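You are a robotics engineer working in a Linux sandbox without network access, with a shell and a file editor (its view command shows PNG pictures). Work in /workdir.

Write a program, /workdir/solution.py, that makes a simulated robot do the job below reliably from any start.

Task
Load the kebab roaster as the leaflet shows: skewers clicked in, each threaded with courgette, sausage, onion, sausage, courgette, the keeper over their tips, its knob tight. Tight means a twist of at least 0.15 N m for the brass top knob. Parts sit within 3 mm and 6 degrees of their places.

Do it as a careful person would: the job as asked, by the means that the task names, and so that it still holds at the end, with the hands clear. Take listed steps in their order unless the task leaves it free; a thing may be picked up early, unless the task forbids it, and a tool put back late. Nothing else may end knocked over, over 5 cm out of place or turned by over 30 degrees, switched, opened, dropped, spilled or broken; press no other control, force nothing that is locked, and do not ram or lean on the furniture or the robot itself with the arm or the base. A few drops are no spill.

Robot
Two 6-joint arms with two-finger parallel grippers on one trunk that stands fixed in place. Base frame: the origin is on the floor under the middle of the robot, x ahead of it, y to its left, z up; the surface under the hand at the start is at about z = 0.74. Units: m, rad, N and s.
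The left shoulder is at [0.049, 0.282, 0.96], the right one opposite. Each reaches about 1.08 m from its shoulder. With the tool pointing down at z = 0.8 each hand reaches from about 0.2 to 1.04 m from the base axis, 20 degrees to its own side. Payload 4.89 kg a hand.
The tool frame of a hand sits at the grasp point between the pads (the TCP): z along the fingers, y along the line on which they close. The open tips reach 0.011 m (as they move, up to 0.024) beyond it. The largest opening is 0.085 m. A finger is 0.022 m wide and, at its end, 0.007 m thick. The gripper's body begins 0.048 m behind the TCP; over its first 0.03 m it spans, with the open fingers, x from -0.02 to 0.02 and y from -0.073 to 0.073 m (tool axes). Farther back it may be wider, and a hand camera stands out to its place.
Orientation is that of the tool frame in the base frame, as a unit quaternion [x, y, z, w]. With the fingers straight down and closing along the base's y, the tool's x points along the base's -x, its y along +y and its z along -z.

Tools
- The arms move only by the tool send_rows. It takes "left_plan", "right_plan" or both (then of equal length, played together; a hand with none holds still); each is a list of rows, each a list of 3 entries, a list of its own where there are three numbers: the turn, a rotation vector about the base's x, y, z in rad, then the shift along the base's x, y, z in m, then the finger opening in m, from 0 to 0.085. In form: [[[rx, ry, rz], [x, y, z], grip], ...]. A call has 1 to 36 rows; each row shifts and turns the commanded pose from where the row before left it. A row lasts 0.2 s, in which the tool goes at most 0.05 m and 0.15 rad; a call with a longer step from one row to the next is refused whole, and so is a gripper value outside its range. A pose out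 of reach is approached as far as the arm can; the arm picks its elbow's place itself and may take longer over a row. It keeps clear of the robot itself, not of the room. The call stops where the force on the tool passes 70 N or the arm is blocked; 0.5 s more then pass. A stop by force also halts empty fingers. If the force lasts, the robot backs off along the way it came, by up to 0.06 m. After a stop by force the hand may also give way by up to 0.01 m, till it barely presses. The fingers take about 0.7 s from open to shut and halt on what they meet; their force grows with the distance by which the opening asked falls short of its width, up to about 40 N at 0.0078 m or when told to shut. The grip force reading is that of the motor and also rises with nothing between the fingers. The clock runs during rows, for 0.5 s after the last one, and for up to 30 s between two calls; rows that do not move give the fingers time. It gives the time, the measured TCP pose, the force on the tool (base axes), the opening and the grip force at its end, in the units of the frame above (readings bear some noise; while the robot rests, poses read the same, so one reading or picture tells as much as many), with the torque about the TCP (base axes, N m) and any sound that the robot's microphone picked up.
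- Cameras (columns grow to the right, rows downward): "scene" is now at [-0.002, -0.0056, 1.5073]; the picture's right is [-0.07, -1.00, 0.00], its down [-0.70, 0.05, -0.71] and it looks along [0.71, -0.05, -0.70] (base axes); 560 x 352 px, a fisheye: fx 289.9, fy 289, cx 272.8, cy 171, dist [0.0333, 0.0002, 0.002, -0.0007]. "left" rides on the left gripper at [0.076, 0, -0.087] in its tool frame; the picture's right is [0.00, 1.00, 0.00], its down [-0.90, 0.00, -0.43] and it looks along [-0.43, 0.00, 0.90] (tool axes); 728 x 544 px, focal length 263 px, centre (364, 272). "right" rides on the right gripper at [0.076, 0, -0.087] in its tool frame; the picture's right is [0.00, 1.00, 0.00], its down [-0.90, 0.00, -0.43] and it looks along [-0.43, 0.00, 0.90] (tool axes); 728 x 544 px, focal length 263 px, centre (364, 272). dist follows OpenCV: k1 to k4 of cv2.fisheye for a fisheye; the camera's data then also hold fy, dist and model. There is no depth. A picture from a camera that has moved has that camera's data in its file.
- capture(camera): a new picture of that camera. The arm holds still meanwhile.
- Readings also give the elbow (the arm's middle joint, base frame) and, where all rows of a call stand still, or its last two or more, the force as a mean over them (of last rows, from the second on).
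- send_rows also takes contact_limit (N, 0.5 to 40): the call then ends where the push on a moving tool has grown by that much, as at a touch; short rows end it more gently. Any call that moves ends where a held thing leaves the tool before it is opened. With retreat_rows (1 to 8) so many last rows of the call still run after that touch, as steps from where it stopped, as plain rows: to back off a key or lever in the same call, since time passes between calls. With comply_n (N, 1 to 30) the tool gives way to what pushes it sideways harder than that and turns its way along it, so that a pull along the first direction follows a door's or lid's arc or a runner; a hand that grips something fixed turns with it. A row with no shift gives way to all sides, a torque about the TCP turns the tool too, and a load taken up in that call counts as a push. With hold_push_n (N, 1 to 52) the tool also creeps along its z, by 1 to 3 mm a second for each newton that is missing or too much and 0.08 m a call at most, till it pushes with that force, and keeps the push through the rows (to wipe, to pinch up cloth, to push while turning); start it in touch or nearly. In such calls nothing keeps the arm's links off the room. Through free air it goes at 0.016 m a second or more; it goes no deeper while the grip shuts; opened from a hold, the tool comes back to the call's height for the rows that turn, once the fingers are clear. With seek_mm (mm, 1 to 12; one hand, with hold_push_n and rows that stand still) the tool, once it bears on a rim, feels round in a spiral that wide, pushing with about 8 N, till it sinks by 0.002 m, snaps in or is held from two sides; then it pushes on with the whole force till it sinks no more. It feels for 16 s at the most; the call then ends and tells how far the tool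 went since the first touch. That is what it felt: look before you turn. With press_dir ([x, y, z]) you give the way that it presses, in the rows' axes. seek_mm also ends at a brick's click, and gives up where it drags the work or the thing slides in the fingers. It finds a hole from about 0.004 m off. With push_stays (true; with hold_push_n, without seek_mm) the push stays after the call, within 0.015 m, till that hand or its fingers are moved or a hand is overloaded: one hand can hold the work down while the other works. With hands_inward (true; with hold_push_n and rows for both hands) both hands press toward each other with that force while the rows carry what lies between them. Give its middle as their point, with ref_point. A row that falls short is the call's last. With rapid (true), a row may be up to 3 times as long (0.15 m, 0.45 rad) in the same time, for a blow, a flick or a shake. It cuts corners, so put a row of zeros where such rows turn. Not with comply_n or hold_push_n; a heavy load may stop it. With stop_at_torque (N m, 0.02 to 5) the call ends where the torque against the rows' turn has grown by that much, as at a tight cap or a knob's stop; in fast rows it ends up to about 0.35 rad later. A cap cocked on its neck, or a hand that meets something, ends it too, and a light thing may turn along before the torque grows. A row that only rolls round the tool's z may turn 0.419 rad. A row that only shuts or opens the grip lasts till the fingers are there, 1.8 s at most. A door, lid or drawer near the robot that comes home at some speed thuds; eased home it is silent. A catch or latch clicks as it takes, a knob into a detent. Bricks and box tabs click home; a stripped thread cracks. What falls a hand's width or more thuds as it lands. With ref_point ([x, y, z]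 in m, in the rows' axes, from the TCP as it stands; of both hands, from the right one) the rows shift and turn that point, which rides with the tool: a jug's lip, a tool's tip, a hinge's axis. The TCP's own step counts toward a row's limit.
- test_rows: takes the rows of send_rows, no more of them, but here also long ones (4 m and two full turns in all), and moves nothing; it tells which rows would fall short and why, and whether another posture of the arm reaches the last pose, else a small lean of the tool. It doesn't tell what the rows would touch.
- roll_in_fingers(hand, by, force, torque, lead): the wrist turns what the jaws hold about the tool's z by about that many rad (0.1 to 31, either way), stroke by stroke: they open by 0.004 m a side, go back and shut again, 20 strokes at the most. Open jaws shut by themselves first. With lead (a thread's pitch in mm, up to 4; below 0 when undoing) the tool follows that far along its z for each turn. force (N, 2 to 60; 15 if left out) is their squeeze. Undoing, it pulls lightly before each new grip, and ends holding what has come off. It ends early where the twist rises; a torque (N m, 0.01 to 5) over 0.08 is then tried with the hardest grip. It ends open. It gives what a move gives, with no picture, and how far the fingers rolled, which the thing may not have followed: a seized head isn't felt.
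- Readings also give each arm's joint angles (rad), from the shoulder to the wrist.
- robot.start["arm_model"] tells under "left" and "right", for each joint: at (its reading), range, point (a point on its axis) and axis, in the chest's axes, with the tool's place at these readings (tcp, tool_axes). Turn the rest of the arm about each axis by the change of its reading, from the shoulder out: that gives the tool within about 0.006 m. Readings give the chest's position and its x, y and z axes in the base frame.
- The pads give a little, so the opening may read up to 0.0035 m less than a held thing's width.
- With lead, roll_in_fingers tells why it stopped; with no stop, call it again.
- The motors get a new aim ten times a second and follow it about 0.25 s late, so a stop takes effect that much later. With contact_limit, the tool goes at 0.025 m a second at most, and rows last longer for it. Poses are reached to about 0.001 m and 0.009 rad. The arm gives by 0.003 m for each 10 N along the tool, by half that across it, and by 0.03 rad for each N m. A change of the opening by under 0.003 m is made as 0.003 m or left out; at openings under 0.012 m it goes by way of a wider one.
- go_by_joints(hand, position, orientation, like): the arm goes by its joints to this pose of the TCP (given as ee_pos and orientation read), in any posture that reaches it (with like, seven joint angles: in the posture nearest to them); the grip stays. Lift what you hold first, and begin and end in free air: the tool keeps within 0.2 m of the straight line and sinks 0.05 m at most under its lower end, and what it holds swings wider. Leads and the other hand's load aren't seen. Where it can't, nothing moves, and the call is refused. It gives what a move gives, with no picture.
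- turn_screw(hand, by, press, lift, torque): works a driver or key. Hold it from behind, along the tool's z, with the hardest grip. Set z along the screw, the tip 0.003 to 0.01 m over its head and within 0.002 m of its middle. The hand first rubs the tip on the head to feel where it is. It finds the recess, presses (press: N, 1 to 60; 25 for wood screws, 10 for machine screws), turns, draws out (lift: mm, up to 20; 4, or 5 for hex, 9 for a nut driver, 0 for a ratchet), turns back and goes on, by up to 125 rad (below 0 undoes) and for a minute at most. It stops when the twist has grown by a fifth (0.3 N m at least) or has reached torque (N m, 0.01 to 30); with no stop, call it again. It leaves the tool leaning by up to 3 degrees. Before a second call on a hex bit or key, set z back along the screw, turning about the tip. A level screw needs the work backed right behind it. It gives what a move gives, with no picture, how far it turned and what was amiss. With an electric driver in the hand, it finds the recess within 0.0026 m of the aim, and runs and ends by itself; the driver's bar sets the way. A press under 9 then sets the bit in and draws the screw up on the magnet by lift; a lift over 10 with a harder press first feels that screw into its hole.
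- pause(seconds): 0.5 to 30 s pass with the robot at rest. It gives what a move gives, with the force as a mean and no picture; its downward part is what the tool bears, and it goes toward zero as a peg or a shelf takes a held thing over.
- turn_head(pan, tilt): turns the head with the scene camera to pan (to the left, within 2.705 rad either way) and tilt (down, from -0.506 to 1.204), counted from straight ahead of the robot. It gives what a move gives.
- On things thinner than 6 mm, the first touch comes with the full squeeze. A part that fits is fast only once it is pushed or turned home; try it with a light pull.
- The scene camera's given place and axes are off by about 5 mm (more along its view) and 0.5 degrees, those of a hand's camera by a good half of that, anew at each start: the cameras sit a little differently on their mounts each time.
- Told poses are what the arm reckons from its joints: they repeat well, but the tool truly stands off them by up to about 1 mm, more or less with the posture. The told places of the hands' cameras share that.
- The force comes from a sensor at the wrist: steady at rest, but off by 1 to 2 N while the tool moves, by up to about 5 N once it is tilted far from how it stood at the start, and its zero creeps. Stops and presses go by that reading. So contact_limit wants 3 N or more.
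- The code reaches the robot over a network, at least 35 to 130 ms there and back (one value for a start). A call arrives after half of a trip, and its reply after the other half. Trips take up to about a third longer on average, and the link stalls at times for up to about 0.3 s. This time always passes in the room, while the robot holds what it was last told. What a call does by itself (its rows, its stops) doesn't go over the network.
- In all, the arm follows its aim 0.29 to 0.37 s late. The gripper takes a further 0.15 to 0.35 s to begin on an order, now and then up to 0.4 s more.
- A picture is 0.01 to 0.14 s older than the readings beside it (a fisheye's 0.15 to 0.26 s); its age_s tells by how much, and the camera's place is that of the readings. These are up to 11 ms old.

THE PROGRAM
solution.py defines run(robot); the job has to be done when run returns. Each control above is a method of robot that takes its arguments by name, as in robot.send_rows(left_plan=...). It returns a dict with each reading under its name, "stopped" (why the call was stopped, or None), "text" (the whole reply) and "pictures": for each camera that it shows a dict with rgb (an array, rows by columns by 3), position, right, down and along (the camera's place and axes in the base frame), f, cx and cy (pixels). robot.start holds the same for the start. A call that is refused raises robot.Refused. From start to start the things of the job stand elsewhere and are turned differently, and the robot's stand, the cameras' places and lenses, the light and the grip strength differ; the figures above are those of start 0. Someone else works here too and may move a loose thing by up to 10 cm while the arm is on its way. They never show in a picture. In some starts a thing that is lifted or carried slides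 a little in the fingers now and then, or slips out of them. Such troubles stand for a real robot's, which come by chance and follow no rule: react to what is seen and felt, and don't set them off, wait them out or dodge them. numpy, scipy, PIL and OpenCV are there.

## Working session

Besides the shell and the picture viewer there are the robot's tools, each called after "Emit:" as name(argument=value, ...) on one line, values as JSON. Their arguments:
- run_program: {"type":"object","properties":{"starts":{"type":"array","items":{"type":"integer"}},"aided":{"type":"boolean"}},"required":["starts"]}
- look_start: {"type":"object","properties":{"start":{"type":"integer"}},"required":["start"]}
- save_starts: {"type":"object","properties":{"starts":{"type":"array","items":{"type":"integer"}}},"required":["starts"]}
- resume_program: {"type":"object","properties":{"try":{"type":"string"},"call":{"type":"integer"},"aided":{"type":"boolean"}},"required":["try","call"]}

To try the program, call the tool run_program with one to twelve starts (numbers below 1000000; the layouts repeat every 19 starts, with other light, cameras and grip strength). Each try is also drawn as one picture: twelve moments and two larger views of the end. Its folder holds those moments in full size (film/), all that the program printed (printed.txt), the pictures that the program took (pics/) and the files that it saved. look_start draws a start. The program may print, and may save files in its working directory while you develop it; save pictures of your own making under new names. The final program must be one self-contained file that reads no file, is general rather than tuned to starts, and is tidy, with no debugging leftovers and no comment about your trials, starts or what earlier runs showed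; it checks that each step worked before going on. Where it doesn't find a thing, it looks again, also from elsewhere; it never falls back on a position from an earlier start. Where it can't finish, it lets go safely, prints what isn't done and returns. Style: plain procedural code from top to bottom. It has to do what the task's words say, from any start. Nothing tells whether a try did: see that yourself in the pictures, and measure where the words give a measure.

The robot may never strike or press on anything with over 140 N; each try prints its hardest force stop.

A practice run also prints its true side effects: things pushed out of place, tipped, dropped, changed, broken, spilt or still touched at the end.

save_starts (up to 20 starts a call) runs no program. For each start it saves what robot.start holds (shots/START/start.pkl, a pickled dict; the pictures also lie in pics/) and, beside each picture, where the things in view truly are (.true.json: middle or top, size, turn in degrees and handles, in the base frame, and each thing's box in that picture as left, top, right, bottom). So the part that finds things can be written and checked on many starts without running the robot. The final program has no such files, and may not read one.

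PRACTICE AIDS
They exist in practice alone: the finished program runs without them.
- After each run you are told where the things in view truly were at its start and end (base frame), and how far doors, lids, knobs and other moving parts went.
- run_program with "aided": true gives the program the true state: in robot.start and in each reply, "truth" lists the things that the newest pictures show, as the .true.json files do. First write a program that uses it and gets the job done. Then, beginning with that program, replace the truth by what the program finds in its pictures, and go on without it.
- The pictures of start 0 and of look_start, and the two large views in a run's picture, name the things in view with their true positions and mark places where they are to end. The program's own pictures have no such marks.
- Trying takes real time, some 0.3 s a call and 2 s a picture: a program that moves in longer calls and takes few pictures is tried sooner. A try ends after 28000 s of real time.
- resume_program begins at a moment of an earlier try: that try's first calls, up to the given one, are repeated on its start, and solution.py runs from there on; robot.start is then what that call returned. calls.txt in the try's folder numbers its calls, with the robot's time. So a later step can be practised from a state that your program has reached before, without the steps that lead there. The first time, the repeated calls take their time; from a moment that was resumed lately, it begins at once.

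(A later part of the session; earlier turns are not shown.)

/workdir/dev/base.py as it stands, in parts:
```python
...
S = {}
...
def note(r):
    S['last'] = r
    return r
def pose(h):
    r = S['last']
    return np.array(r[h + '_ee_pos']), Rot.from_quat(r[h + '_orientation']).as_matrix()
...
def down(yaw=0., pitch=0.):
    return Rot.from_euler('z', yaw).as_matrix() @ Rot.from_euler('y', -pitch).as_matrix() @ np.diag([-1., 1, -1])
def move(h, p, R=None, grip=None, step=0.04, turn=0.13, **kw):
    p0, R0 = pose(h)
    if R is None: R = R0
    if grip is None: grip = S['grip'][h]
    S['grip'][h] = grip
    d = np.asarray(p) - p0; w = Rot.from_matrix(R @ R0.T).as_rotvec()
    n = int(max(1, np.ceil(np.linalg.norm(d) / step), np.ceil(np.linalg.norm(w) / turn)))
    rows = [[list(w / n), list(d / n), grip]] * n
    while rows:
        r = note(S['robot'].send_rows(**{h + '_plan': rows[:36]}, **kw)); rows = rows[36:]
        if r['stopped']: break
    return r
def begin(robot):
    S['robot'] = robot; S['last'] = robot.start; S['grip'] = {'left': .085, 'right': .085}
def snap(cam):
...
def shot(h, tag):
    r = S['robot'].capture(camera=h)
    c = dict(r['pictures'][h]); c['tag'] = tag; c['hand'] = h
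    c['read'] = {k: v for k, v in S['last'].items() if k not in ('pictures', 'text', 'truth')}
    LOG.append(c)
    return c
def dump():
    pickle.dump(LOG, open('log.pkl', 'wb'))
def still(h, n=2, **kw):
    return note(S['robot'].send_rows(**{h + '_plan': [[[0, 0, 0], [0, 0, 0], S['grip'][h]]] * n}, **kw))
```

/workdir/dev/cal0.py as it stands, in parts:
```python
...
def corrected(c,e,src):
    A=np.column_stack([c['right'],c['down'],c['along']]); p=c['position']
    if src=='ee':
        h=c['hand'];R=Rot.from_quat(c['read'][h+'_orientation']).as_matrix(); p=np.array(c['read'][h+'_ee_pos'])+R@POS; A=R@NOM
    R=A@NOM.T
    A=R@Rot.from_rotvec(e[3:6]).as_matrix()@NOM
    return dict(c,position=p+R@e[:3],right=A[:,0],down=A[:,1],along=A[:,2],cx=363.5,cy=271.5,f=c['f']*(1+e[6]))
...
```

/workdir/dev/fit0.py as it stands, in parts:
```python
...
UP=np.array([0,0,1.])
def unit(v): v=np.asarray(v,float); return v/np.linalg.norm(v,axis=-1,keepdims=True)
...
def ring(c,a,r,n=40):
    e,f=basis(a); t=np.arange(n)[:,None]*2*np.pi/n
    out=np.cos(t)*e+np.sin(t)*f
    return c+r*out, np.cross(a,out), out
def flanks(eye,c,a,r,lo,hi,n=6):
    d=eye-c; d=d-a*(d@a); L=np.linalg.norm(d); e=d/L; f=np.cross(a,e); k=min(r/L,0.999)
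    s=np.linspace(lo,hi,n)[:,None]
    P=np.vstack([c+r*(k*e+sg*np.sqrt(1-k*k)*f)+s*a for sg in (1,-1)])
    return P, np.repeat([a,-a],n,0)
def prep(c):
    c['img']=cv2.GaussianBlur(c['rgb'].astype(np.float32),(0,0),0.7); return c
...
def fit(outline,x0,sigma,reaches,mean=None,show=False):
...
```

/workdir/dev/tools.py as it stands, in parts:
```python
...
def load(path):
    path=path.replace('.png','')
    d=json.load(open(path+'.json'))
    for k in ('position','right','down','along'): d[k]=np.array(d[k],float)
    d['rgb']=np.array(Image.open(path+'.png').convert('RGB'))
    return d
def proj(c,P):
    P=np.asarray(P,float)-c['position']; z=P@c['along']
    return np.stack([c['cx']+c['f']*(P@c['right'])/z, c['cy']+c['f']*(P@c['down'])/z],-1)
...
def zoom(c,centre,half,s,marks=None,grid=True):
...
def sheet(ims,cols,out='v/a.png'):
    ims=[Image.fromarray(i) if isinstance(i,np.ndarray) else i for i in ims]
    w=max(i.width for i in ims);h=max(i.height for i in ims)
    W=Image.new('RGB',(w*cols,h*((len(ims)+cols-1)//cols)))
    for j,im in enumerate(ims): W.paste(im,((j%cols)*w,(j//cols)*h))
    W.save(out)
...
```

```bash
cd /workdir; cat > dev/dim0.py <<'EOF'
import sys; sys.path.insert(0,'dev')
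from fit0 import *
exec(open('dev/cal0.py').read().split('flat=')[0])
e=np.array([0.14,-1.4,1.2,-0.31,-8.5,2.6,0])*1e-3
e[2]=-0.0012
L=[prep(corrected(c,e,'cam')) for c in pickle.load(open('runs/003_start0/log.pkl','rb')) if c['hand']=='right']
L+=[prep(corrected(load('runs/002_start0/pics/'+k),e,'cam')) for k in ['002_right','004_right','007_right','009_right','011_right','015_right']]
pickle.dump(L,open('dev/L0.pkl','wb'))
C=np.array([0.7803,-0.07,0])
ims=[]
for i,P,h in [(9,[0.73,-0.07,0.77],40),(16,[0.73,-0.07,0.77],40),(15,[0.78,-0.07,0.90],40),(9,[0.77,0.08,0.77],40),(12,[0.835,0.08,0.89],40),(12,[0.835,0.08,0.77],40),(4,[0.78,-0.07,0.90],40),(1,[0.78,-0.07,0.78],80)]:
    c=L[i]; ims.append(zoom(c,proj(c,P),h,200//h))
sheet(ims,4)
EOF
python3 dev/dim0.py
```

```text
(no output)
```

View /workdir/v/a.png

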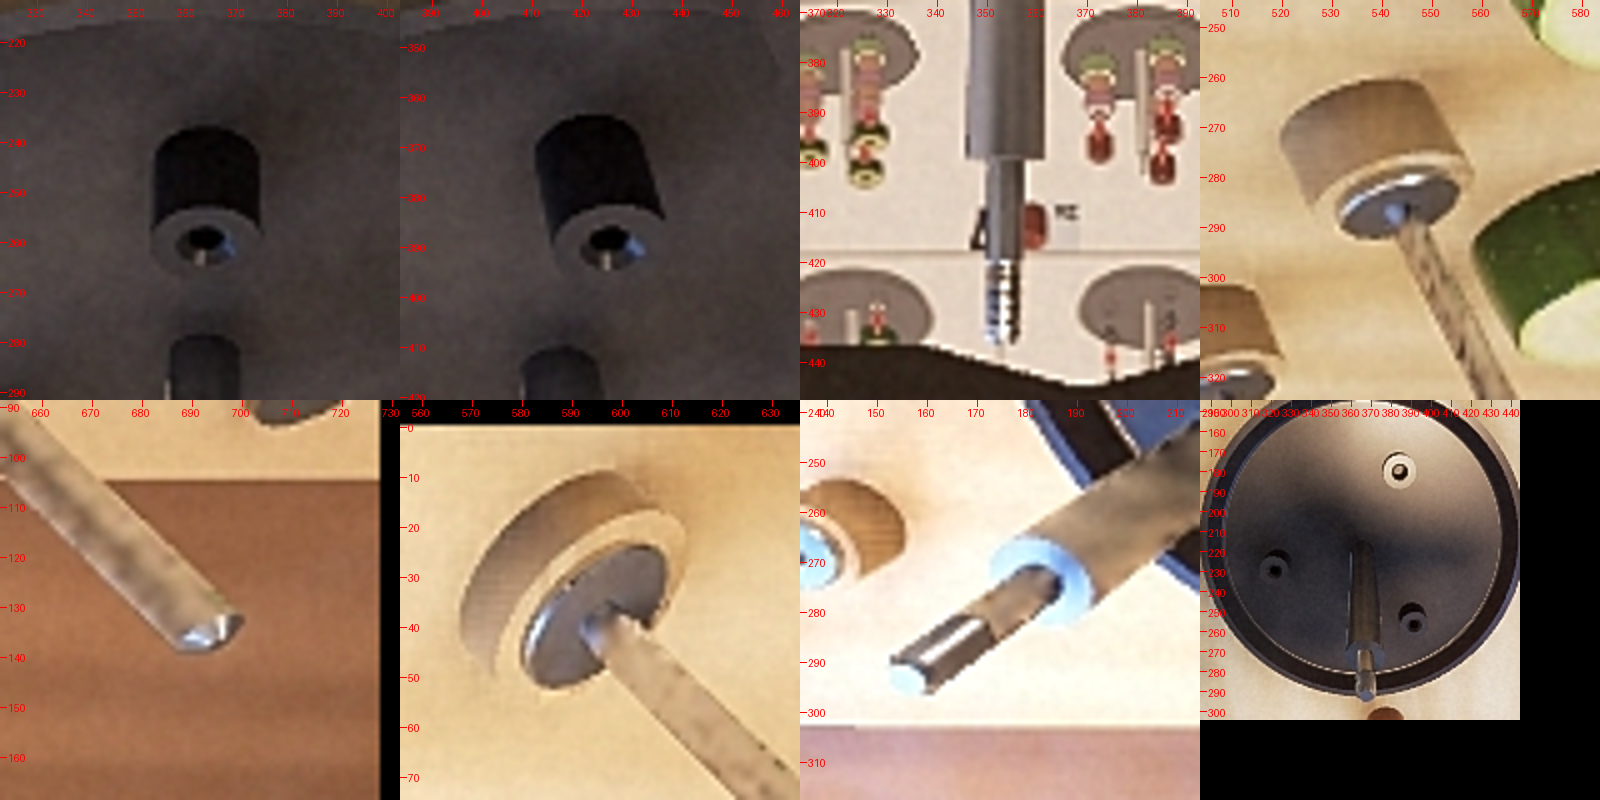

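```bash
cd /workdir; cat > dev/dim1.py <<'EOF'
import sys; sys.path.insert(0,'dev')
from fit0 import *
L=pickle.load(open('dev/L0.pkl','rb'))
def cyl(v,c,r,z0,z1,n=24,top=True,bot=True):
    c=np.array([c[0],c[1],0.]); out=[]
    if top:
        P,T,o=ring(c+z1*UP,UP,r,n); out.append((P,T,np.ones(n,bool)))
    if bot:
        P,T,o=ring(c+z0*UP,UP,r,n); out.append((P,T,((v['position']-P)*o).sum(1)>0))
    P,T=flanks(v['position'],c,UP,r,z0+.1*(z1-z0),z1-.1*(z1-z0),6); out.append((P,T,np.ones(12,bool)))
    return out
def pack(v,parts):
    P,T,ok=[np.concatenate(a) for a in zip(*parts)]
    uv=proj(v,P); ok=ok&((uv[:,1]<305)|((abs(uv[:,0]-364)<80)&(uv[:,1]<435)))
    return v,P,T,ok
def o1(x):
    out=[]
    for v in L:
        parts=[]
        for k in range(3):
            a=x[2]+k*2*np.pi/3; c=x[:2]+x[3]*np.array([np.cos(a),np.sin(a)])
            parts+=cyl(v,c,x[4],x[5],x[6])
            P,T,o=ring(np.r_[c,x[6]],UP,x[7],12); parts.append((P,T,np.ones(12,bool)))
        out.append(pack(v,parts))
    return out
x,i=fit(o1,[0.7803,-0.07,np.pi,0.048,0.007,0.758,0.771,0.0035],[.002,.002,.05,.002,.002,.003,.003,.001],[5,4,3,2,2,1.5]); print('sockets xy,yaw,R,r,z0,z1,rh',x)
def o2(x):
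    return [pack(v,cyl(v,x[:2],x[2],0.80,x[3],bot=False)+cyl(v,x[:2],x[4],x[3],x[5],bot=False,n=12)) for v in L]
x,i=fit(o2,[0.7803,-0.07,0.006,0.891,0.003,0.914],[.002]*6,[5,4,3,2,2,1.5]); print('post r,zs,r2,ztop',x)
for c in [(0.8355,0.08),(0.7696,0.0805),(0.8355,-0.219)]:
    def o3(x):
        return [pack(v,cyl(v,x[:2],x[2],0.752,x[3])+[(*ring(np.r_[x[:2],x[5]],UP,x[4],20)[:2],np.ones(20,bool))]+cyl(v,x[6:8],x[8],0.78,x[9],bot=False,n=8)) for v in L]
    x,i=fit(o3,[*c,0.0105,0.765,0.0075,0.767,*c,0.002,0.891],[.002]*10,[5,4,3,2,2,1.5]); print('holder r,h, collar r,z, rod xy r top',x)
def o4(x):
    out=[]
    for v in L:
        P,T,o=ring(np.r_[x[:2],x[3]],UP,x[2],80); out.append(pack(v,[(P,T,o@unit(v['position']-P[0])<0.3)]))
    return out
x,i=fit(o4,[0.7803,-0.07,0.0875,0.77],[.002]*4,[4,3,2,2,1.5]); print('rim',x)
def o5(x):
    return [pack(v,cyl(v,x[:2],x[2],x[3],x[4])) for v in L]
x,i=fit(o5,[0.6435,-0.125,0.014,0.763,0.774],[.002]*5,[5,4,3,2,2,1.5]); print('knob',x)
EOF
python3 dev/dim1.py
```

```text
sockets xy,yaw,R,r,z0,z1,rh [ 0.7806 -0.07    3.1395  0.0479  0.0077  0.7597  0.7706  0.0033]
post r,zs,r2,ztop [ 0.7803 -0.07    0.0065  0.8933  0.0029  0.9164]
holder r,h, collar r,z, rod xy r top [0.8353 0.0791 0.0113 0.7675 0.0091 0.7704 0.8357 0.0797 0.0024 0.8937]
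holder r,h, collar r,z, rod xy r top [0.7705 0.0794 0.0116 0.7676 0.0091 0.7701 0.7705 0.08   0.0024 0.8934]
holder r,h, collar r,z, rod xy r top [ 0.8353 -0.2194  0.0115  0.7672  0.0085  0.7709  0.8355 -0.2196  0.0023  0.8932]
rim [ 0.7804 -0.07    0.0877  0.7696]
knob [ 0.6474 -0.1273  0.0142  0.7597  0.7721]
```

```bash
cd /workdir; cat >> dev/base.py <<'EOF'
def say(h, tag, r=None):
    r = r or S['last']
    t = r['text'].split('\n')
    extra = [l for l in t if not any(l.startswith(k) for k in ('time_s', 'left_', 'right_', 'chest', 'head', 'left joints', 'right joints'))]
    print(tag, 't', r['time_s'], r[h + '_ee_pos'], r[h + '_orientation'], 'F', r[h + '_wrist_force'], 'T', r[h + '_torque'], 'open', r[h + '_opening'], r[h + '_grip_force'], '|', r['stopped'], extra)
def grip(h, w, n=1):
    S['grip'][h] = w
    return still(h, n)
def rel(h, d, n=1, **kw):
    return note(S['robot'].send_rows(**{h + '_plan': [[[0, 0, 0], list(np.array(d, float) / n), S['grip'][h]]] * n}, **kw))
EOF
cat > dev/e3.py <<'EOF'
def run(robot):
    begin(robot)
    C = np.array([0.7804, -0.07, 0.])
    h = 'right'
    move('left', [0.5, 0.45, 1.05], down(0))
    K = np.array([0.8355, -0.2196, 0])
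    move(h, K + [0, 0, 0.94], down(0), grip=0.03); say(h, 'above')
    for i in range(3): still(h); say(h, 'still')
    for i in range(4): rel(h, [0.0003, 0, 0]); say(h, 'x+.3')
    for i in range(4): rel(h, [0, -0.0003, 0]); say(h, 'y-.3')
    for i in range(3): move(h, K + [0, 0, 0.94], down(0)); say(h, 'fix')
    shot(h, 'above')
    move(h, K + [0, 0, 0.875], down(0)); say(h, 'down')
    move(h, K + [0, 0, 0.875], down(0)); say(h, 'down'); shot(h, 'around')
    grip(h, 0); say(h, 'shut'); still(h, 3); say(h, 'shut'); shot(h, 'shut')
    rel(h, [0, 0, 0.01], 2); say(h, 'lift')
    rel(h, [0, 0, 0.04], 4); say(h, 'lift'); shot(h, 'lifted')
    a = -np.pi / 3
    T = C + 0.048 * np.array([np.cos(a), np.sin(a), 0])
    move(h, T + [0, 0, 0.93], down(0)); say(h, 'over')
    move(h, T + [0, 0, 0.895], down(0)); say(h, 'over')
    move(h, T + [0, 0, 0.895], down(0)); say(h, 'over'); shot(h, 'over')
    rel(h, [0, 0, -0.02], 10, contact_limit=5); say(h, 'touch'); still(h, 3); say(h, 'rest'); shot(h, 'touch')
    for i in range(8):
        r = rel(h, [0, 0, -0.002], 1); say(h, 'push')
        if r[h + '_wrist_force'][2] > 45: break
    shot(h, 'pushed')
    rel(h, [0, 0, 0.006], 2); say(h, 'ease')
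    grip(h, 0.03); say(h, 'open')
    rel(h, [0, 0, 0.08], 4); say(h, 'up'); shot(h, 'after')
    P = np.array([0.7803, -0.1897, 0])
    move(h, P + [0, 0, 0.96], down(np.pi / 2), grip=0.045)
    move(h, P + [0, 0, 0.84], down(np.pi / 2)); shot(h, 'pre')
    move(h, P + [0, 0, 0.780], down(np.pi / 2)); move(h, P + [0, 0, 0.780], down(np.pi / 2)); say(h, 'at')
    for w in (0.03, 0.026, 0.023):
        grip(h, w); still(h); say(h, 'grip %s' % w)
    shot(h, 'held')
    rel(h, [0, 0, 0.17], 6); say(h, 'up'); shot(h, 'held up')
    move(h, T + [0, 0, 0.95], down(2.09)); move(h, T + [0, 0, 0.93], down(2.09)); move(h, T + [0, 0, 0.93], down(2.09)); say(h, 'over'); shot(h, 'over')
    for i in range(5):
        r = rel(h, [0, 0, -0.015], 5, contact_limit=4); say(h, 'down')
        if r['stopped']: break
    shot(h, 'down')
    grip(h, 0.04); say(h, 'open'); still(h, 3); say(h, 'open')
    rel(h, [0, 0, 0.1], 4); say(h, 'up'); shot(h, 'after')
    dump()
EOF
cat dev/base.py dev/e3.py > solution.py
```

```text
(no output)
```

Emit:
run_program(starts=[0])

```text
start 0: the program ran to its end; ended at 78 s after 74 calls; force stops 0; side effects: none; picture: runs/004_start0/film.png
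truly, at the start (base frame, m): courgette round middle [0.567, 0.232, 0.759], turned -58.0 degrees; courgette round middle [0.64, 0.368, 0.759], turned 99.0 degrees; courgette round middle [0.563, -0.014, 0.757], turned 167.0 degrees; sausage chunk middle [0.78, -0.421, 0.764], turned 170.0 degrees; sausage chunk middle [0.78, -0.19, 0.764], turned 25.0 degrees; sausage chunk middle [0.56, -0.177, 0.757], turned 179.0 degrees; red onion round middle [0.867, -0.278, 0.76], turned -85.0 degrees; red onion round middle [0.565, -0.076, 0.756], turned 161.0 degrees; red onion round middle [0.634, 0.11, 0.76], turned 172.0 degrees; sausage chunk middle [0.592, -0.263, 0.764], turned -119.0 degrees; sausage chunk middle [0.544, -0.304, 0.753], turned 82.0 degrees; sausage chunk middle [0.56, -0.491, 0.757], turned -168.0 degrees; courgette round middle [0.801, 0.142, 0.762], turned 9.0 degrees; courgette round middle [0.666, 0.199, 0.762], turned 88.0 degrees; courgette round middle [0.713, 0.091, 0.762], turned 128.0 degrees; three-armed keeper middle [0.854, 0.261, 0.759], turned 33.0 degrees
truly, at the end (base frame, m): courgette round middle [0.566, 0.232, 0.759], turned -58.0 degrees; courgette round middle [0.64, 0.368, 0.759], turned 99.0 degrees; courgette round middle [0.562, -0.014, 0.757], turned 167.0 degrees; sausage chunk middle [0.805, -0.112, 0.792], turned 50.0 degrees; sausage chunk middle [0.56, -0.177, 0.757], turned 179.0 degrees; red onion round middle [0.867, -0.278, 0.76], turned -85.0 degrees; red onion round middle [0.565, -0.076, 0.756], turned 162.0 degrees; red onion round middle [0.634, 0.11, 0.76], turned 172.0 degrees; sausage chunk middle [0.592, -0.263, 0.764], turned -119.0 degrees; sausage chunk middle [0.544, -0.304, 0.753], turned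 82.0 degrees; courgette round middle [0.801, 0.142, 0.762], turned 9.0 degrees; courgette round middle [0.666, 0.199, 0.762], turned 88.0 degrees; courgette round middle [0.713, 0.091, 0.762], turned 128.0 degrees; three-armed keeper middle [0.854, 0.261, 0.759], turned 33.0 degrees; skewer middle [0.835, 0.08, 0.824], turned -90.0 degrees; skewer middle [0.77, 0.08, 0.824], turned -90.0 degrees
8 36.9 | None []
open t 42.9 [0.8045, -0.1113, 0.878] [0.001, 1.0, -0.002, 0.004] F [-0.2, 0.0, -0.3] T [-0.01, -0.01, 0.0] open 0.03 0.1 | None []
up t 44.5 [0.8045, -0.111, 0.9549] [0.001, 1.0, -0.001, 0.001] F [-0.3, 0.2, -0.6] T [-0.03, -0.02, -0.03] open 0.03 0.1 | None []
at t 51.4 [0.7806, -0.1894, 0.78] [0.708, -0.706, 0.002, -0.001] F [-0.4, 0.3, -0.2] T [-0.04, -0.03, 0.0] open 0.0447 0.0 | None []
grip 0.03 t 54.0 [0.7805, -0.1894, 0.7799] [0.708, -0.706, 0.002, -0.001] F [-0.4, -0.1, -0.3] T [0.02, -0.03, 0.0] open 0.03 0.1 | None []
grip 0.026 t 56.7 [0.7805, -0.1894, 0.7799] [0.708, -0.706, 0.002, -0.001] F [-0.4, 0.4, 0.0] T [-0.04, -0.04, 0.0] open 0.0264 1.4 | None []
grip 0.023 t 59.1 [0.7805, -0.1894, 0.78] [0.708, -0.706, 0.002, -0.001] F [-0.2, 0.1, 0.1] T [-0.01, -0.03, 0.0] open 0.0252 8.7 | None []
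up t 61.1 [0.7799, -0.1892, 0.95] [0.708, -0.706, 0.003, -0.002] F [-0.1, 0.2, -0.6] T [-0.01, -0.01, -0.02] open 0.0252 8.9 | None []
over t 64.5 [0.8037, -0.1115, 0.9301] [0.865, -0.501, 0.001, 0.002] F [0.0, 0.1, -0.6] T [0.0, 0.01, 0.01] open 0.0252 9.0 | None []
down t 66.3 [0.8037, -0.1116, 0.9152] [0.865, -0.501, 0.001, 0.002] F [-0.2, 0.3, -0.1] T [-0.04, -0.03, 0.0] open 0.0252 8.5 | None []
down t 68.0 [0.804, -0.1116, 0.8998] [0.865, -0.501, 0.001, 0.002] F [-0.3, 0.0, -0.6] T [0.01, -0.02, 0.0] open 0.0252 8.3 | None []
down t 69.8 [0.8042, -0.1115, 0.8856] [0.865, -0.501, 0.001, 0.002] F [-0.1, 0.0, -0.7] T [0.01, 0.0, 0.0] open 0.0252 9.2 | None []
down t 71.5 [0.8042, -0.1117, 0.8706] [0.865, -0.501, 0.001, 0.002] F [-0.3, 0.0, -0.1] T [0.01, -0.02, 0.01] open 0.0252 9.0 | None []
down t 73.6 [0.8043, -0.1113, 0.8573] [0.865, -0.501, 0.001, 0.002] F [-0.2, 0.1, 0.7] T [0.0, -0.01, 0.01] open 0.0252 8.8 | stopped in row 5 (right hand): the force on the tool changed by as much as was asked; the commanded pose now lies on the row's line, as far along as the tool got ["stopped in row 5 (right hand): the force on the tool changed by as much as was asked; the commanded pose now lies on the row's line, as far along as the tool got"]
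open t 75.0 [0.8043, -0.1113, 0.8573] [0.865, -0.501, 0.001, 0.002] F [-0.3, -0.1, -0.2] T [0.03, -0.03, 0.01] open 0.0405 0.1 | None []
open t 76.3 [0.8043, -0.1113, 0.8573] [0.865, -0.501, 0.001, 0.002] F [0.0, -0.2, -0.2] T [0.04, 0.01, 0.0] open 0.0405 0.1 | None []
up t 77.8 [0.8039, -0.1113, 0.9571] [0.865, -0.501, 0.001, 0.002] F [0.0, -0.1, -1.0] T [0.03, 0.02, -0.01] open 0.0405 0.1 | None []
```

```bash
cd /workdir; cat runs/004_start0/printed.txt | cut -c1-330
```

```text
above t 4.2 [0.8354, -0.2199, 0.9399] [0.0, 1.0, -0.001, -0.002] F [0.1, -0.1, -0.2] T [0.0, 0.02, 0.0] open 0.0297 0.0 | None []
still t 5.4 [0.8352, -0.22, 0.9395] [0.0, 1.0, -0.001, 0.0] F [0.2, -0.4, 0.0] T [0.05, 0.04, -0.01] open 0.0297 0.2 | None []
still t 6.5 [0.8352, -0.22, 0.9394] [0.0, 1.0, -0.001, 0.0] F [0.0, -0.1, -0.1] T [0.01, 0.0, 0.0] open 0.0297 0.0 | None []
still t 7.6 [0.8352, -0.22, 0.9394] [0.0, 1.0, -0.001, 0.0] F [0.0, -0.3, -0.3] T [0.04, 0.01, 0.0] open 0.0297 0.0 | None []
x+.3 t 8.5 [0.8352, -0.22, 0.9394] [0.0, 1.0, -0.001, 0.0] F [0.1, -0.2, 0.0] T [0.02, 0.01, 0.0] open 0.0297 0.0 | None []
x+.3 t 9.4 [0.8361, -0.2201, 0.9391] [0.0, 1.0, -0.001, 0.0] F [-0.1, -0.2, -0.6] T [0.03, -0.01, 0.0] open 0.0297 0.1 | None []
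x+.3 t 10.3 [0.8361, -0.2201, 0.9392] [0.0, 1.0, -0.001, 0.0] F [-0.3, 0.0, -0.5] T [0.0, -0.03, 0.0] open 0.0297 0.0 | None []
x+.3 t 11.2 [0.8361, -0.2201, 0.9392] [0.0, 1.0, -0.001, 0.0] F [0.0, -0.5, -0.3] T [0.08, 0.02, -0.01] open 0.0297 0.1 | None []
y-.3 t 12.2 [0.8361, -0.2201, 0.9392] [0.0, 1.0, -0.001, 0.0] F [0.0, -0.1, -0.6] T [0.02, 0.02, 0.0] open 0.0297 0.0 | None []
y-.3 t 13.1 [0.8361, -0.2201, 0.9392] [0.0, 1.0, -0.001, 0.0] F [-0.3, -0.2, -0.4] T [0.03, -0.03, -0.01] open 0.0297 0.0 | None []
y-.3 t 14.1 [0.836, -0.2213, 0.9395] [0.0, 1.0, -0.001, 0.0] F [0.0, 0.0, -0.6] T [-0.01, 0.01, -0.01] open 0.0297 0.0 | None []
y-.3 t 15.0 [0.836, -0.2212, 0.9395] [0.0, 1.0, -0.001, 0.0] F [-0.1, 0.0, -0.5] T [0.0, -0.01, -0.01] open 0.0297 0.1 | None []
fix t 16.0 [0.8362, -0.2195, 0.9402] [0.0, 1.0, -0.001, 0.0] F [0.0, 0.1, 0.0] T [-0.02, 0.0, -0.01] open 0.0297 0.0 | None []
fix t 16.9 [0.8351, -0.2193, 0.9402] [0.0, 1.0, -0.001, 0.0] F [0.1, 0.2, -0.1] T [-0.02, 0.03, -0.01] open 0.0297 0.0 | None []
fix t 17.8 [0.8352, -0.2205, 0.9401] [0.0, 1.0, 0.003, 0.0] F [-0.2, -0.1, -0.5] T [0.0, -0.02, 0.0] open 0.0297 0.1 | None []
down t 19.0 [0.8359, -0.2191, 0.8743] [0.0, 1.0, -0.001, 0.0] F [-0.3, -0.1, -0.1] T [0.03, -0.04, 0.01] open 0.0297 0.2 | None []
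down t 19.9 [0.8358, -0.22, 0.8753] [0.0, 1.0, -0.001, 0.0] F [0.0, 0.0, -0.1] T [0.01, 0.0, -0.01] open 0.0297 0.0 | None []
shut t 21.5 [0.8358, -0.22, 0.8753] [0.0, 1.0, -0.001, 0.0] F [-0.2, 0.0, -0.4] T [0.0, -0.02, -0.01] open 0.0048 37.3 | None []
shut t 22.8 [0.8358, -0.22, 0.8753] [0.0, 1.0, -0.001, 0.0] F [0.0, 0.0, -0.2] T [0.0, 0.01, 0.0] open 0.0048 36.5 | None []
lift t 24.0 [0.8358, -0.2199, 0.8852] [0.0, 1.0, -0.001, 0.001] F [-0.2, -0.2, -0.7] T [0.03, -0.03, -0.01] open 0.0048 36.5 | None []
lift t 25.5 [0.8354, -0.22, 0.9254] [0.0, 1.0, -0.001, 0.0] F [-0.3, 0.1, -1.0] T [-0.02, -0.03, -0.03] open 0.0048 36.7 | None []
over t 27.0 [0.8044, -0.1113, 0.93] [0.0, 1.0, 0.003, 0.002] F [0.0, -0.2, -0.6] T [0.04, 0.0, 0.0] open 0.0048 36.7 | None []
over t 27.9 [0.8045, -0.1118, 0.8944] [0.001, 1.0, -0.001, -0.003] F [-0.2, 0.0, -0.7] T [0.01, -0.01, 0.01] open 0.0048 36.3 | None []
over t 28.9 [0.8042, -0.1117, 0.8954] [0.001, 1.0, -0.002, 0.0] F [-0.6, 0.2, -0.7] T [0.02, 0.07, 0.0] open 0.0048 36.8 | None []
touch t 31.1 [0.8046, -0.1114, 0.8844] [0.001, 1.0, -0.002, 0.001] F [0.0, 0.0, 0.7] T [0.02, -0.03, 0.01] open 0.0048 37.1 | stopped in row 8 (right hand): the force on the tool changed by as much as was asked; the commanded pose now lies on the row's line, as far along as the tool got ["stopped in row 8 (right hand): the force
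rest t 32.5 [0.8046, -0.1114, 0.8844] [0.001, 1.0, -0.002, 0.001] F [-0.1, -0.1, 0.5] T [0.01, -0.02, 0.01] open 0.0048 37.2 | None []
push t 33.4 [0.8047, -0.1113, 0.8843] [0.001, 1.0, -0.002, 0.001] F [-0.6, -0.2, 3.7] T [0.0, 0.03, 0.01] open 0.0048 36.6 | None []
push t 34.3 [0.8049, -0.1112, 0.8843] [0.001, 1.0, -0.002, 0.001] F [-0.8, -0.2, 7.1] T [-0.02, 0.1, 0.0] open 0.0048 37.0 | None []
push t 35.3 [0.8053, -0.1115, 0.8842] [0.001, 1.0, -0.002, 0.002] F [-0.8, -0.2, 11.4] T [-0.03, 0.12, 0.01] open 0.0048 37.1 | None []
push t 36.2 [0.8051, -0.1113, 0.8841] [0.001, 1.0, -0.002, 0.004] F [-0.6, -0.5, 14.7] T [-0.05, 0.07, 0.0] open 0.0048 36.8 | None []
push t 37.1 [0.8052, -0.1112, 0.8838] [0.001, 1.0, -0.002, 0.004] F [-0.3, -0.7, 17.8] T [-0.03, -0.02, 0.0] open 0.0048 37.2 | None []
push t 38.0 [0.8052, -0.1109, 0.8826] [0.001, 1.0, -0.002, 0.005] F [0.1, -0.5, 17.7] T [-0.06, 0.02, 0.0] open 0.0048 36.8 | None []
push t 38.9 [0.8051, -0.1111, 0.8802] [0.001, 1.0, -0.002, 0.004] F [-0.1, 0.1, 17.7] T [-0.06, 0.0, 0.01] open 0.0048 36.7 | None []
push t 39.8 [0.8052, -0.1109, 0.8779] [0.001, 1.0, -0.002, 0.005] F [-0.3, -0.1, 17.4] T [-0.1, -0.03, 0.01] open 0.0048 36.5 | None []
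ease t 41.0 [0.8048, -0.1112, 0.8779] [0.001, 1.0, -0.002, 0.004] F [0.6, 0.3, 7.1] T [-0.03, -0.13, 0.01] open 0.0048 36.9 | None []
open t 42.9 [0.8045, -0.1113, 0.878] [0.001, 1.0, -0.002, 0.004] F [-0.2, 0.0, -0.3] T [-0.01, -0.01, 0.0] open 0.03 0.1 | None []
up t 44.5 [0.8045, -0.111, 0.9549] [0.001, 1.0, -0.001, 0.001] F [-0.3, 0.2, -0.6] T [-0.03, -0.02, -0.03] open 0.03 0.1 | None []
at t 51.4 [0.7806, -0.1894, 0.78] [0.708, -0.706, 0.002, -0.001] F [-0.4, 0.3, -0.2] T [-0.04, -0.03, 0.0] open 0.0447 0.0 | None []
grip 0.03 t 54.0 [0.7805, -0.1894, 0.7799] [0.708, -0.706, 0.002, -0.001] F [-0.4, -0.1, -0.3] T [0.02, -0.03, 0.0] open 0.03 0.1 | None []
grip 0.026 t 56.7 [0.7805, -0.1894, 0.7799] [0.708, -0.706, 0.002, -0.001] F [-0.4, 0.4, 0.0] T [-0.04, -0.04, 0.0] open 0.0264 1.4 | None []
grip 0.023 t 59.1 [0.7805, -0.1894, 0.78] [0.708, -0.706, 0.002, -0.001] F [-0.2, 0.1, 0.1] T [-0.01, -0.03, 0.0] open 0.0252 8.7 | None []
up t 61.1 [0.7799, -0.1892, 0.95] [0.708, -0.706, 0.003, -0.002] F [-0.1, 0.2, -0.6] T [-0.01, -0.01, -0.02] open 0.0252 8.9 | None []
over t 64.5 [0.8037, -0.1115, 0.9301] [0.865, -0.501, 0.001, 0.002] F [0.0, 0.1, -0.6] T [0.0, 0.01, 0.01] open 0.0252 9.0 | None []
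down t 66.3 [0.8037, -0.1116, 0.9152] [0.865, -0.501, 0.001, 0.002] F [-0.2, 0.3, -0.1] T [-0.04, -0.03, 0.0] open 0.0252 8.5 | None []
down t 68.0 [0.804, -0.1116, 0.8998] [0.865, -0.501, 0.001, 0.002] F [-0.3, 0.0, -0.6] T [0.01, -0.02, 0.0] open 0.0252 8.3 | None []
down t 69.8 [0.8042, -0.1115, 0.8856] [0.865, -0.501, 0.001, 0.002] F [-0.1, 0.0, -0.7] T [0.01, 0.0, 0.0] open 0.0252 9.2 | None []
down t 71.5 [0.8042, -0.1117, 0.8706] [0.865, -0.501, 0.001, 0.002] F [-0.3, 0.0, -0.1] T [0.01, -0.02, 0.01] open 0.0252 9.0 | None []
down t 73.6 [0.8043, -0.1113, 0.8573] [0.865, -0.501, 0.001, 0.002] F [-0.2, 0.1, 0.7] T [0.0, -0.01, 0.01] open 0.0252 8.8 | stopped in row 5 (right hand): the force on the tool changed by as much as was asked; the commanded pose now lies on the row's line, as far along as the tool got ["stopped in row 5 (right hand): the force
open t 75.0 [0.8043, -0.1113, 0.8573] [0.865, -0.501, 0.001, 0.002] F [-0.3, -0.1, -0.2] T [0.03, -0.03, 0.01] open 0.0405 0.1 | None []
open t 76.3 [0.8043, -0.1113, 0.8573] [0.865, -0.501, 0.001, 0.002] F [0.0, -0.2, -0.2] T [0.04, 0.01, 0.0] open 0.0405 0.1 | None []
up t 77.8 [0.8039, -0.1113, 0.9571] [0.865, -0.501, 0.001, 0.002] F [0.0, -0.1, -1.0] T [0.03, 0.02, -0.01] open 0.0405 0.1 | None []
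```

```bash
cd /workdir; python3 -c "
import pickle, numpy as np,sys
sys.path.insert(0,'dev')
from tools import *
L=pickle.load(open('runs/004_start0/log.pkl','rb'))
print([c['tag'] for c in L])
sheet([Image.fromarray(c['rgb']).crop((264,170,464,450)).resize((300,420),Image.LANCZOS) for c in [L[i] for i in (1,2,3,4,5,6,7,8,9,10,11,12,13)]],5)
"
```

```text
['above', 'around', 'shut', 'lifted', 'over', 'touch', 'pushed', 'after', 'pre', 'held', 'held up', 'over', 'down', 'after']
```

View /workdir/v/a.png

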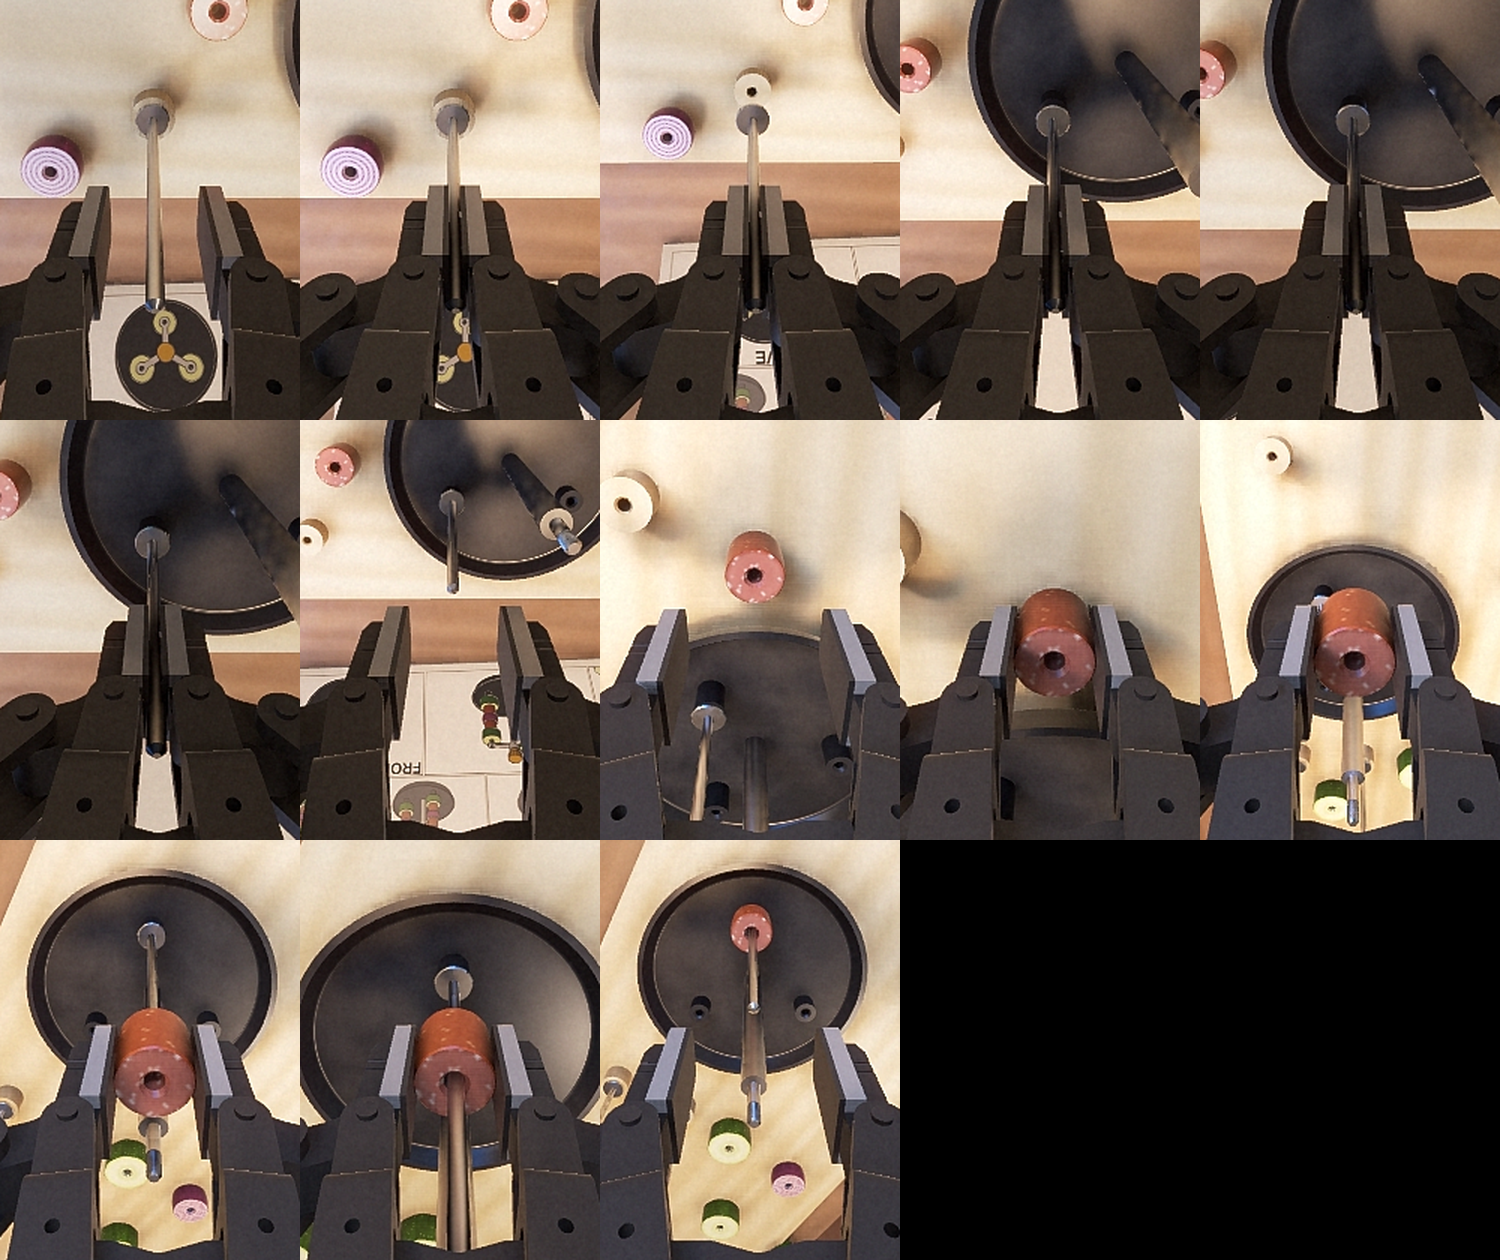

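```bash
cd /workdir; python3 - <<'EOF'
s=open('dev/base.py').read()
s=s.replace("""    p0, R0 = pose(h)
    if R is None: R = R0""","""    p0, R0 = S['cmd'][h]
    if R is None: R = R0""")
s=s.replace("""        if r['stopped']: break
    return r
def begin""","""        if r['stopped']: break
    S['cmd'][h] = pose(h) if r['stopped'] else (np.asarray(p, float), R)
    return r
def begin""")
s=s.replace("""'right': .085}""","""'right': .085}; S['cmd'] = {h: pose(h) for h in ('left', 'right')}""")
s=s.replace("""    return note(S['robot'].send_rows(**{h + '_plan': [[[0, 0, 0], list(np.array(d, float) / n), S['grip'][h]]] * n}, **kw))""","""    return move(h, S['cmd'][h][0] + d, step=np.linalg.norm(d) / n * 1.001, **kw)""")
s=s.replace("'|', r['stopped'], extra)","'|', extra)")
open('dev/base.py','w').write(s)
EOF
cat > dev/e4.py <<'EOF'
def run(robot):
    begin(robot)
    C = np.array([0.7804, -0.07, 0.])
    h = 'right'
    move('left', [0.4, 0.6, 1.1], down(0))
    for K, a, yaw in (([0.8355, -0.2196, 0], -np.pi / 3, 2.09), ([0.8355, 0.0797, 0], np.pi / 3, -2.09), ([0.7704, 0.0798, 0], np.pi, 0)):
        K = np.array(K)
        move(h, K + [0, 0, 0.96], down(0), grip=0.03)
        move(h, K + [0, 0, 0.96], down(yaw))
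        move(h, K + [0, 0, 0.852], down(yaw)); say(h, 'down')
        grip(h, 0); say(h, 'shut')
        rel(h, [0, 0, 0.05], 4)
        T = C + 0.048 * np.array([np.cos(a), np.sin(a), 0])
        move(h, T + [0, 0, 0.90]); move(h, T + [0, 0, 0.872]); say(h, 'over'); shot(h, 'over')
        rel(h, [0, 0, -0.02], 10, contact_limit=5); say(h, 'touch')
        if yaw > 0:
            for i in range(18):
                r = rel(h, [0, 0, -0.002], 1); say(h, 'push')
                if r[h + '_wrist_force'][2] > 48: break
            rel(h, [0, 0, 0.014], 2); say(h, 'ease')
        else:
            r = still(h, 8, hold_push_n=50); say(h, 'hold'); S['cmd'][h] = pose(h)
            r = still(h, 2); say(h, 'rest')
        shot(h, 'pushed')
        rel(h, [0, 0, 0.002], 2); say(h, 'pull')
        grip(h, 0.03); say(h, 'open')
        rel(h, [0, 0, 0.1], 4); say(h, 'up')
    shot(h, 'after')
    move(h, [0.66, -0.127, 0.96], down(0), grip=0.06)
    move(h, [0.66, -0.127, 0.80], down(0)); shot(h, 'knob')
    move(h, [0.647, -0.127, 0.96], down(0))
    move(h, [0.647, -0.09, 0.96], down(1.57, 0.5))
    move(h, [0.647, -0.14, 0.80], down(1.57, 0.5)); shot(h, 'knob')
    move(h, [0.647, -0.17, 0.79], down(1.57, 0.7)); shot(h, 'knob')
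    move(h, [0.647, -0.14, 0.96], down(0))
    move(h, [0.845, 0.274, 0.96], down(0))
    move(h, [0.865, 0.274, 0.82], down(0)); shot(h, 'keeper')
    move(h, [0.845, 0.274, 0.82], down(1.57)); shot(h, 'keeper')
    move(h, [0.845, 0.274, 0.82], down(0.))
    move(h, [0.81, 0.274, 0.80], down(0., 0.5)); shot(h, 'keeper')
    move(h, [0.845, 0.274, 0.85], down(0.))
    dump()
EOF
cat dev/base.py dev/e4.py > solution.py
```

```text
(no output)
```

Emit:
run_program(starts=[0])

```text
start 0: the program ran to its end; ended at 115 s after 82 calls; force stops 0; side effects: none; picture: runs/005_start0/film.png
truly, at the start (base frame, m): courgette round middle [0.567, 0.232, 0.759], turned -58.0 degrees; courgette round middle [0.64, 0.368, 0.759], turned 99.0 degrees; courgette round middle [0.563, -0.014, 0.757], turned 167.0 degrees; sausage chunk middle [0.78, -0.421, 0.764], turned 170.0 degrees; sausage chunk middle [0.78, -0.19, 0.764], turned 25.0 degrees; sausage chunk middle [0.56, -0.177, 0.757], turned 179.0 degrees; red onion round middle [0.867, -0.278, 0.76], turned -85.0 degrees; red onion round middle [0.565, -0.076, 0.756], turned 161.0 degrees; red onion round middle [0.634, 0.11, 0.76], turned 172.0 degrees; sausage chunk middle [0.592, -0.263, 0.764], turned -119.0 degrees; sausage chunk middle [0.544, -0.304, 0.753], turned 82.0 degrees; sausage chunk middle [0.56, -0.491, 0.757], turned -168.0 degrees; courgette round middle [0.801, 0.142, 0.762], turned 9.0 degrees; courgette round middle [0.666, 0.199, 0.762], turned 88.0 degrees; courgette round middle [0.713, 0.091, 0.762], turned 128.0 degrees; three-armed keeper middle [0.854, 0.261, 0.759], turned 33.0 degrees
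truly, at the end (base frame, m): courgette round middle [0.567, 0.232, 0.759], turned -58.0 degrees; courgette round middle [0.64, 0.368, 0.759], turned 99.0 degrees; courgette round middle [0.562, -0.014, 0.757], turned 167.0 degrees; sausage chunk middle [0.781, -0.191, 0.764], turned 25.0 degrees; sausage chunk middle [0.56, -0.177, 0.757], turned 179.0 degrees; red onion round middle [0.867, -0.278, 0.76], turned -85.0 degrees; red onion round middle [0.565, -0.076, 0.756], turned 162.0 degrees; red onion round middle [0.634, 0.11, 0.76], turned 172.0 degrees; sausage chunk middle [0.592, -0.263, 0.764], turned -119.0 degrees; sausage chunk middle [0.56, -0.491, 0.757], turned -168.0 degrees; courgette round middle [0.801, 0.142, 0.762], turned 9.0 degrees; courgette round middle [0.666, 0.199, 0.762], turned 88.0 degrees; courgette round middle [0.708, 0.09, 0.762], turned 129.0 degrees; three-armed keeper middle [0.854, 0.261, 0.759], turned 33.0 degrees; skewer middle [0.835, 0.08, 0.824], turned -90.0 degrees; skewer middle [0.771, -0.134, 0.771], turned -149.0 degrees
344, 0.8475] [0.718, 0.696, 0.0, 0.002] F [-0.2, 0.0, -0.1] T [0.01, -0.02, 0.0] open 0.0 31.8 | []
over t 54.2 [0.7951, -0.0741, 0.8984] [0.719, 0.695, -0.006, 0.003] F [-11.1, -3.0, 55.8] T [-0.55, 1.1, -0.07] open 0.0 32.3 | []
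touch t 55.7 [0.7964, -0.0741, 0.8983] [0.719, 0.695, -0.014, 0.001] F [-1.2, 3.1, 4.8] T [-0.18, 0.09, -0.07] open 0.0 32.0 | ["stopped in row 3 (right hand): the force on the tool changed by as much as was asked; the commanded pose now lies on the row's line, as far along as the tool got"]
hold t 58.0 [0.7963, -0.0743, 0.8981] [0.719, 0.695, -0.017, 0.002] F [-3.3, 1.1, 50.6] T [-0.52, 1.2, -0.06] open 0.0 32.7 | []
rest t 59.1 [0.7963, -0.0743, 0.8981] [0.719, 0.695, -0.017, 0.002] F [-3.4, 1.2, 51.2] T [-0.55, 1.16, -0.07] open 0.0 32.1 | []
pull t 60.3 [0.7968, -0.0744, 0.898] [0.719, 0.694, -0.018, 0.002] F [-0.2, 1.7, 45.2] T [-0.46, 1.1, -0.06] open 0.0 32.5 | []
open t 62.7 [0.7967, -0.072, 0.8978] [0.722, 0.692, -0.022, -0.001] F [0.7, 7.8, -0.1] T [0.11, 0.02, -0.23] open 0.03 0.0 | []
up t 64.2 [0.796, -0.0747, 0.9726] [0.719, 0.695, -0.012, 0.003] F [-0.3, 0.1, -0.9] T [0.0, -0.02, -0.02] open 0.03 0.0 | []
down t 69.7 [0.7725, 0.082, 0.8475] [-0.001, 1.0, 0.009, 0.005] F [-1.8, -0.5, 40.4] T [-0.03, -0.09, -0.01] open 0.03 0.1 | []
shut t 71.2 [0.7723, 0.0798, 0.8473] [0.0, 1.0, 0.002, 0.006] F [-2.3, -5.1, 40.1] T [-0.45, -0.07, -0.01] open 0.0048 37.0 | []
over t 76.1 [0.7328, -0.0684, 0.8545] [-0.001, 1.0, 0.003, -0.004] F [-2.6, -1.4, 19.5] T [-0.14, 0.27, 0.01] open 0.0048 36.0 | []
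touch t 77.3 [0.7331, -0.0683, 0.8547] [-0.001, 1.0, 0.003, -0.006] F [-0.3, -0.2, 0.8] T [0.01, -0.05, 0.02] open 0.0048 36.8 | ["stopped in row 3 (right hand): the force on the tool changed by as much as was asked; the commanded pose now lies on the row's line, as far along as the tool got"]
hold t 79.6 [0.7338, -0.0676, 0.8542] [-0.001, 1.0, 0.001, -0.006] F [-5.3, -4.0, 49.8] T [-0.35, 0.68, 0.03] open 0.0048 37.3 | []
rest t 80.7 [0.7339, -0.0683, 0.8541] [-0.001, 1.0, 0.004, -0.005] F [-4.8, -3.0, 49.9] T [-0.23, 0.61, 0.02] open 0.0048 36.9 | []
pull t 81.9 [0.7343, -0.0681, 0.8542] [-0.001, 1.0, 0.003, -0.005] F [-4.7, -3.6, 45.9] T [-0.23, 0.61, 0.03] open 0.0048 36.6 | []
open t 85.2 [0.7348, -0.0692, 0.8549] [-0.001, 1.0, 0.003, -0.009] F [-0.1, -0.2, 1.5] T [0.04, -0.02, 0.0] open 0.03 0.1 | []
up t 86.7 [0.7316, -0.0691, 0.9303] [-0.001, 1.0, 0.005, -0.005] F [-0.3, -0.3, -0.5] T [0.04, -0.02, -0.02] open 0.03 0.0 | []
```

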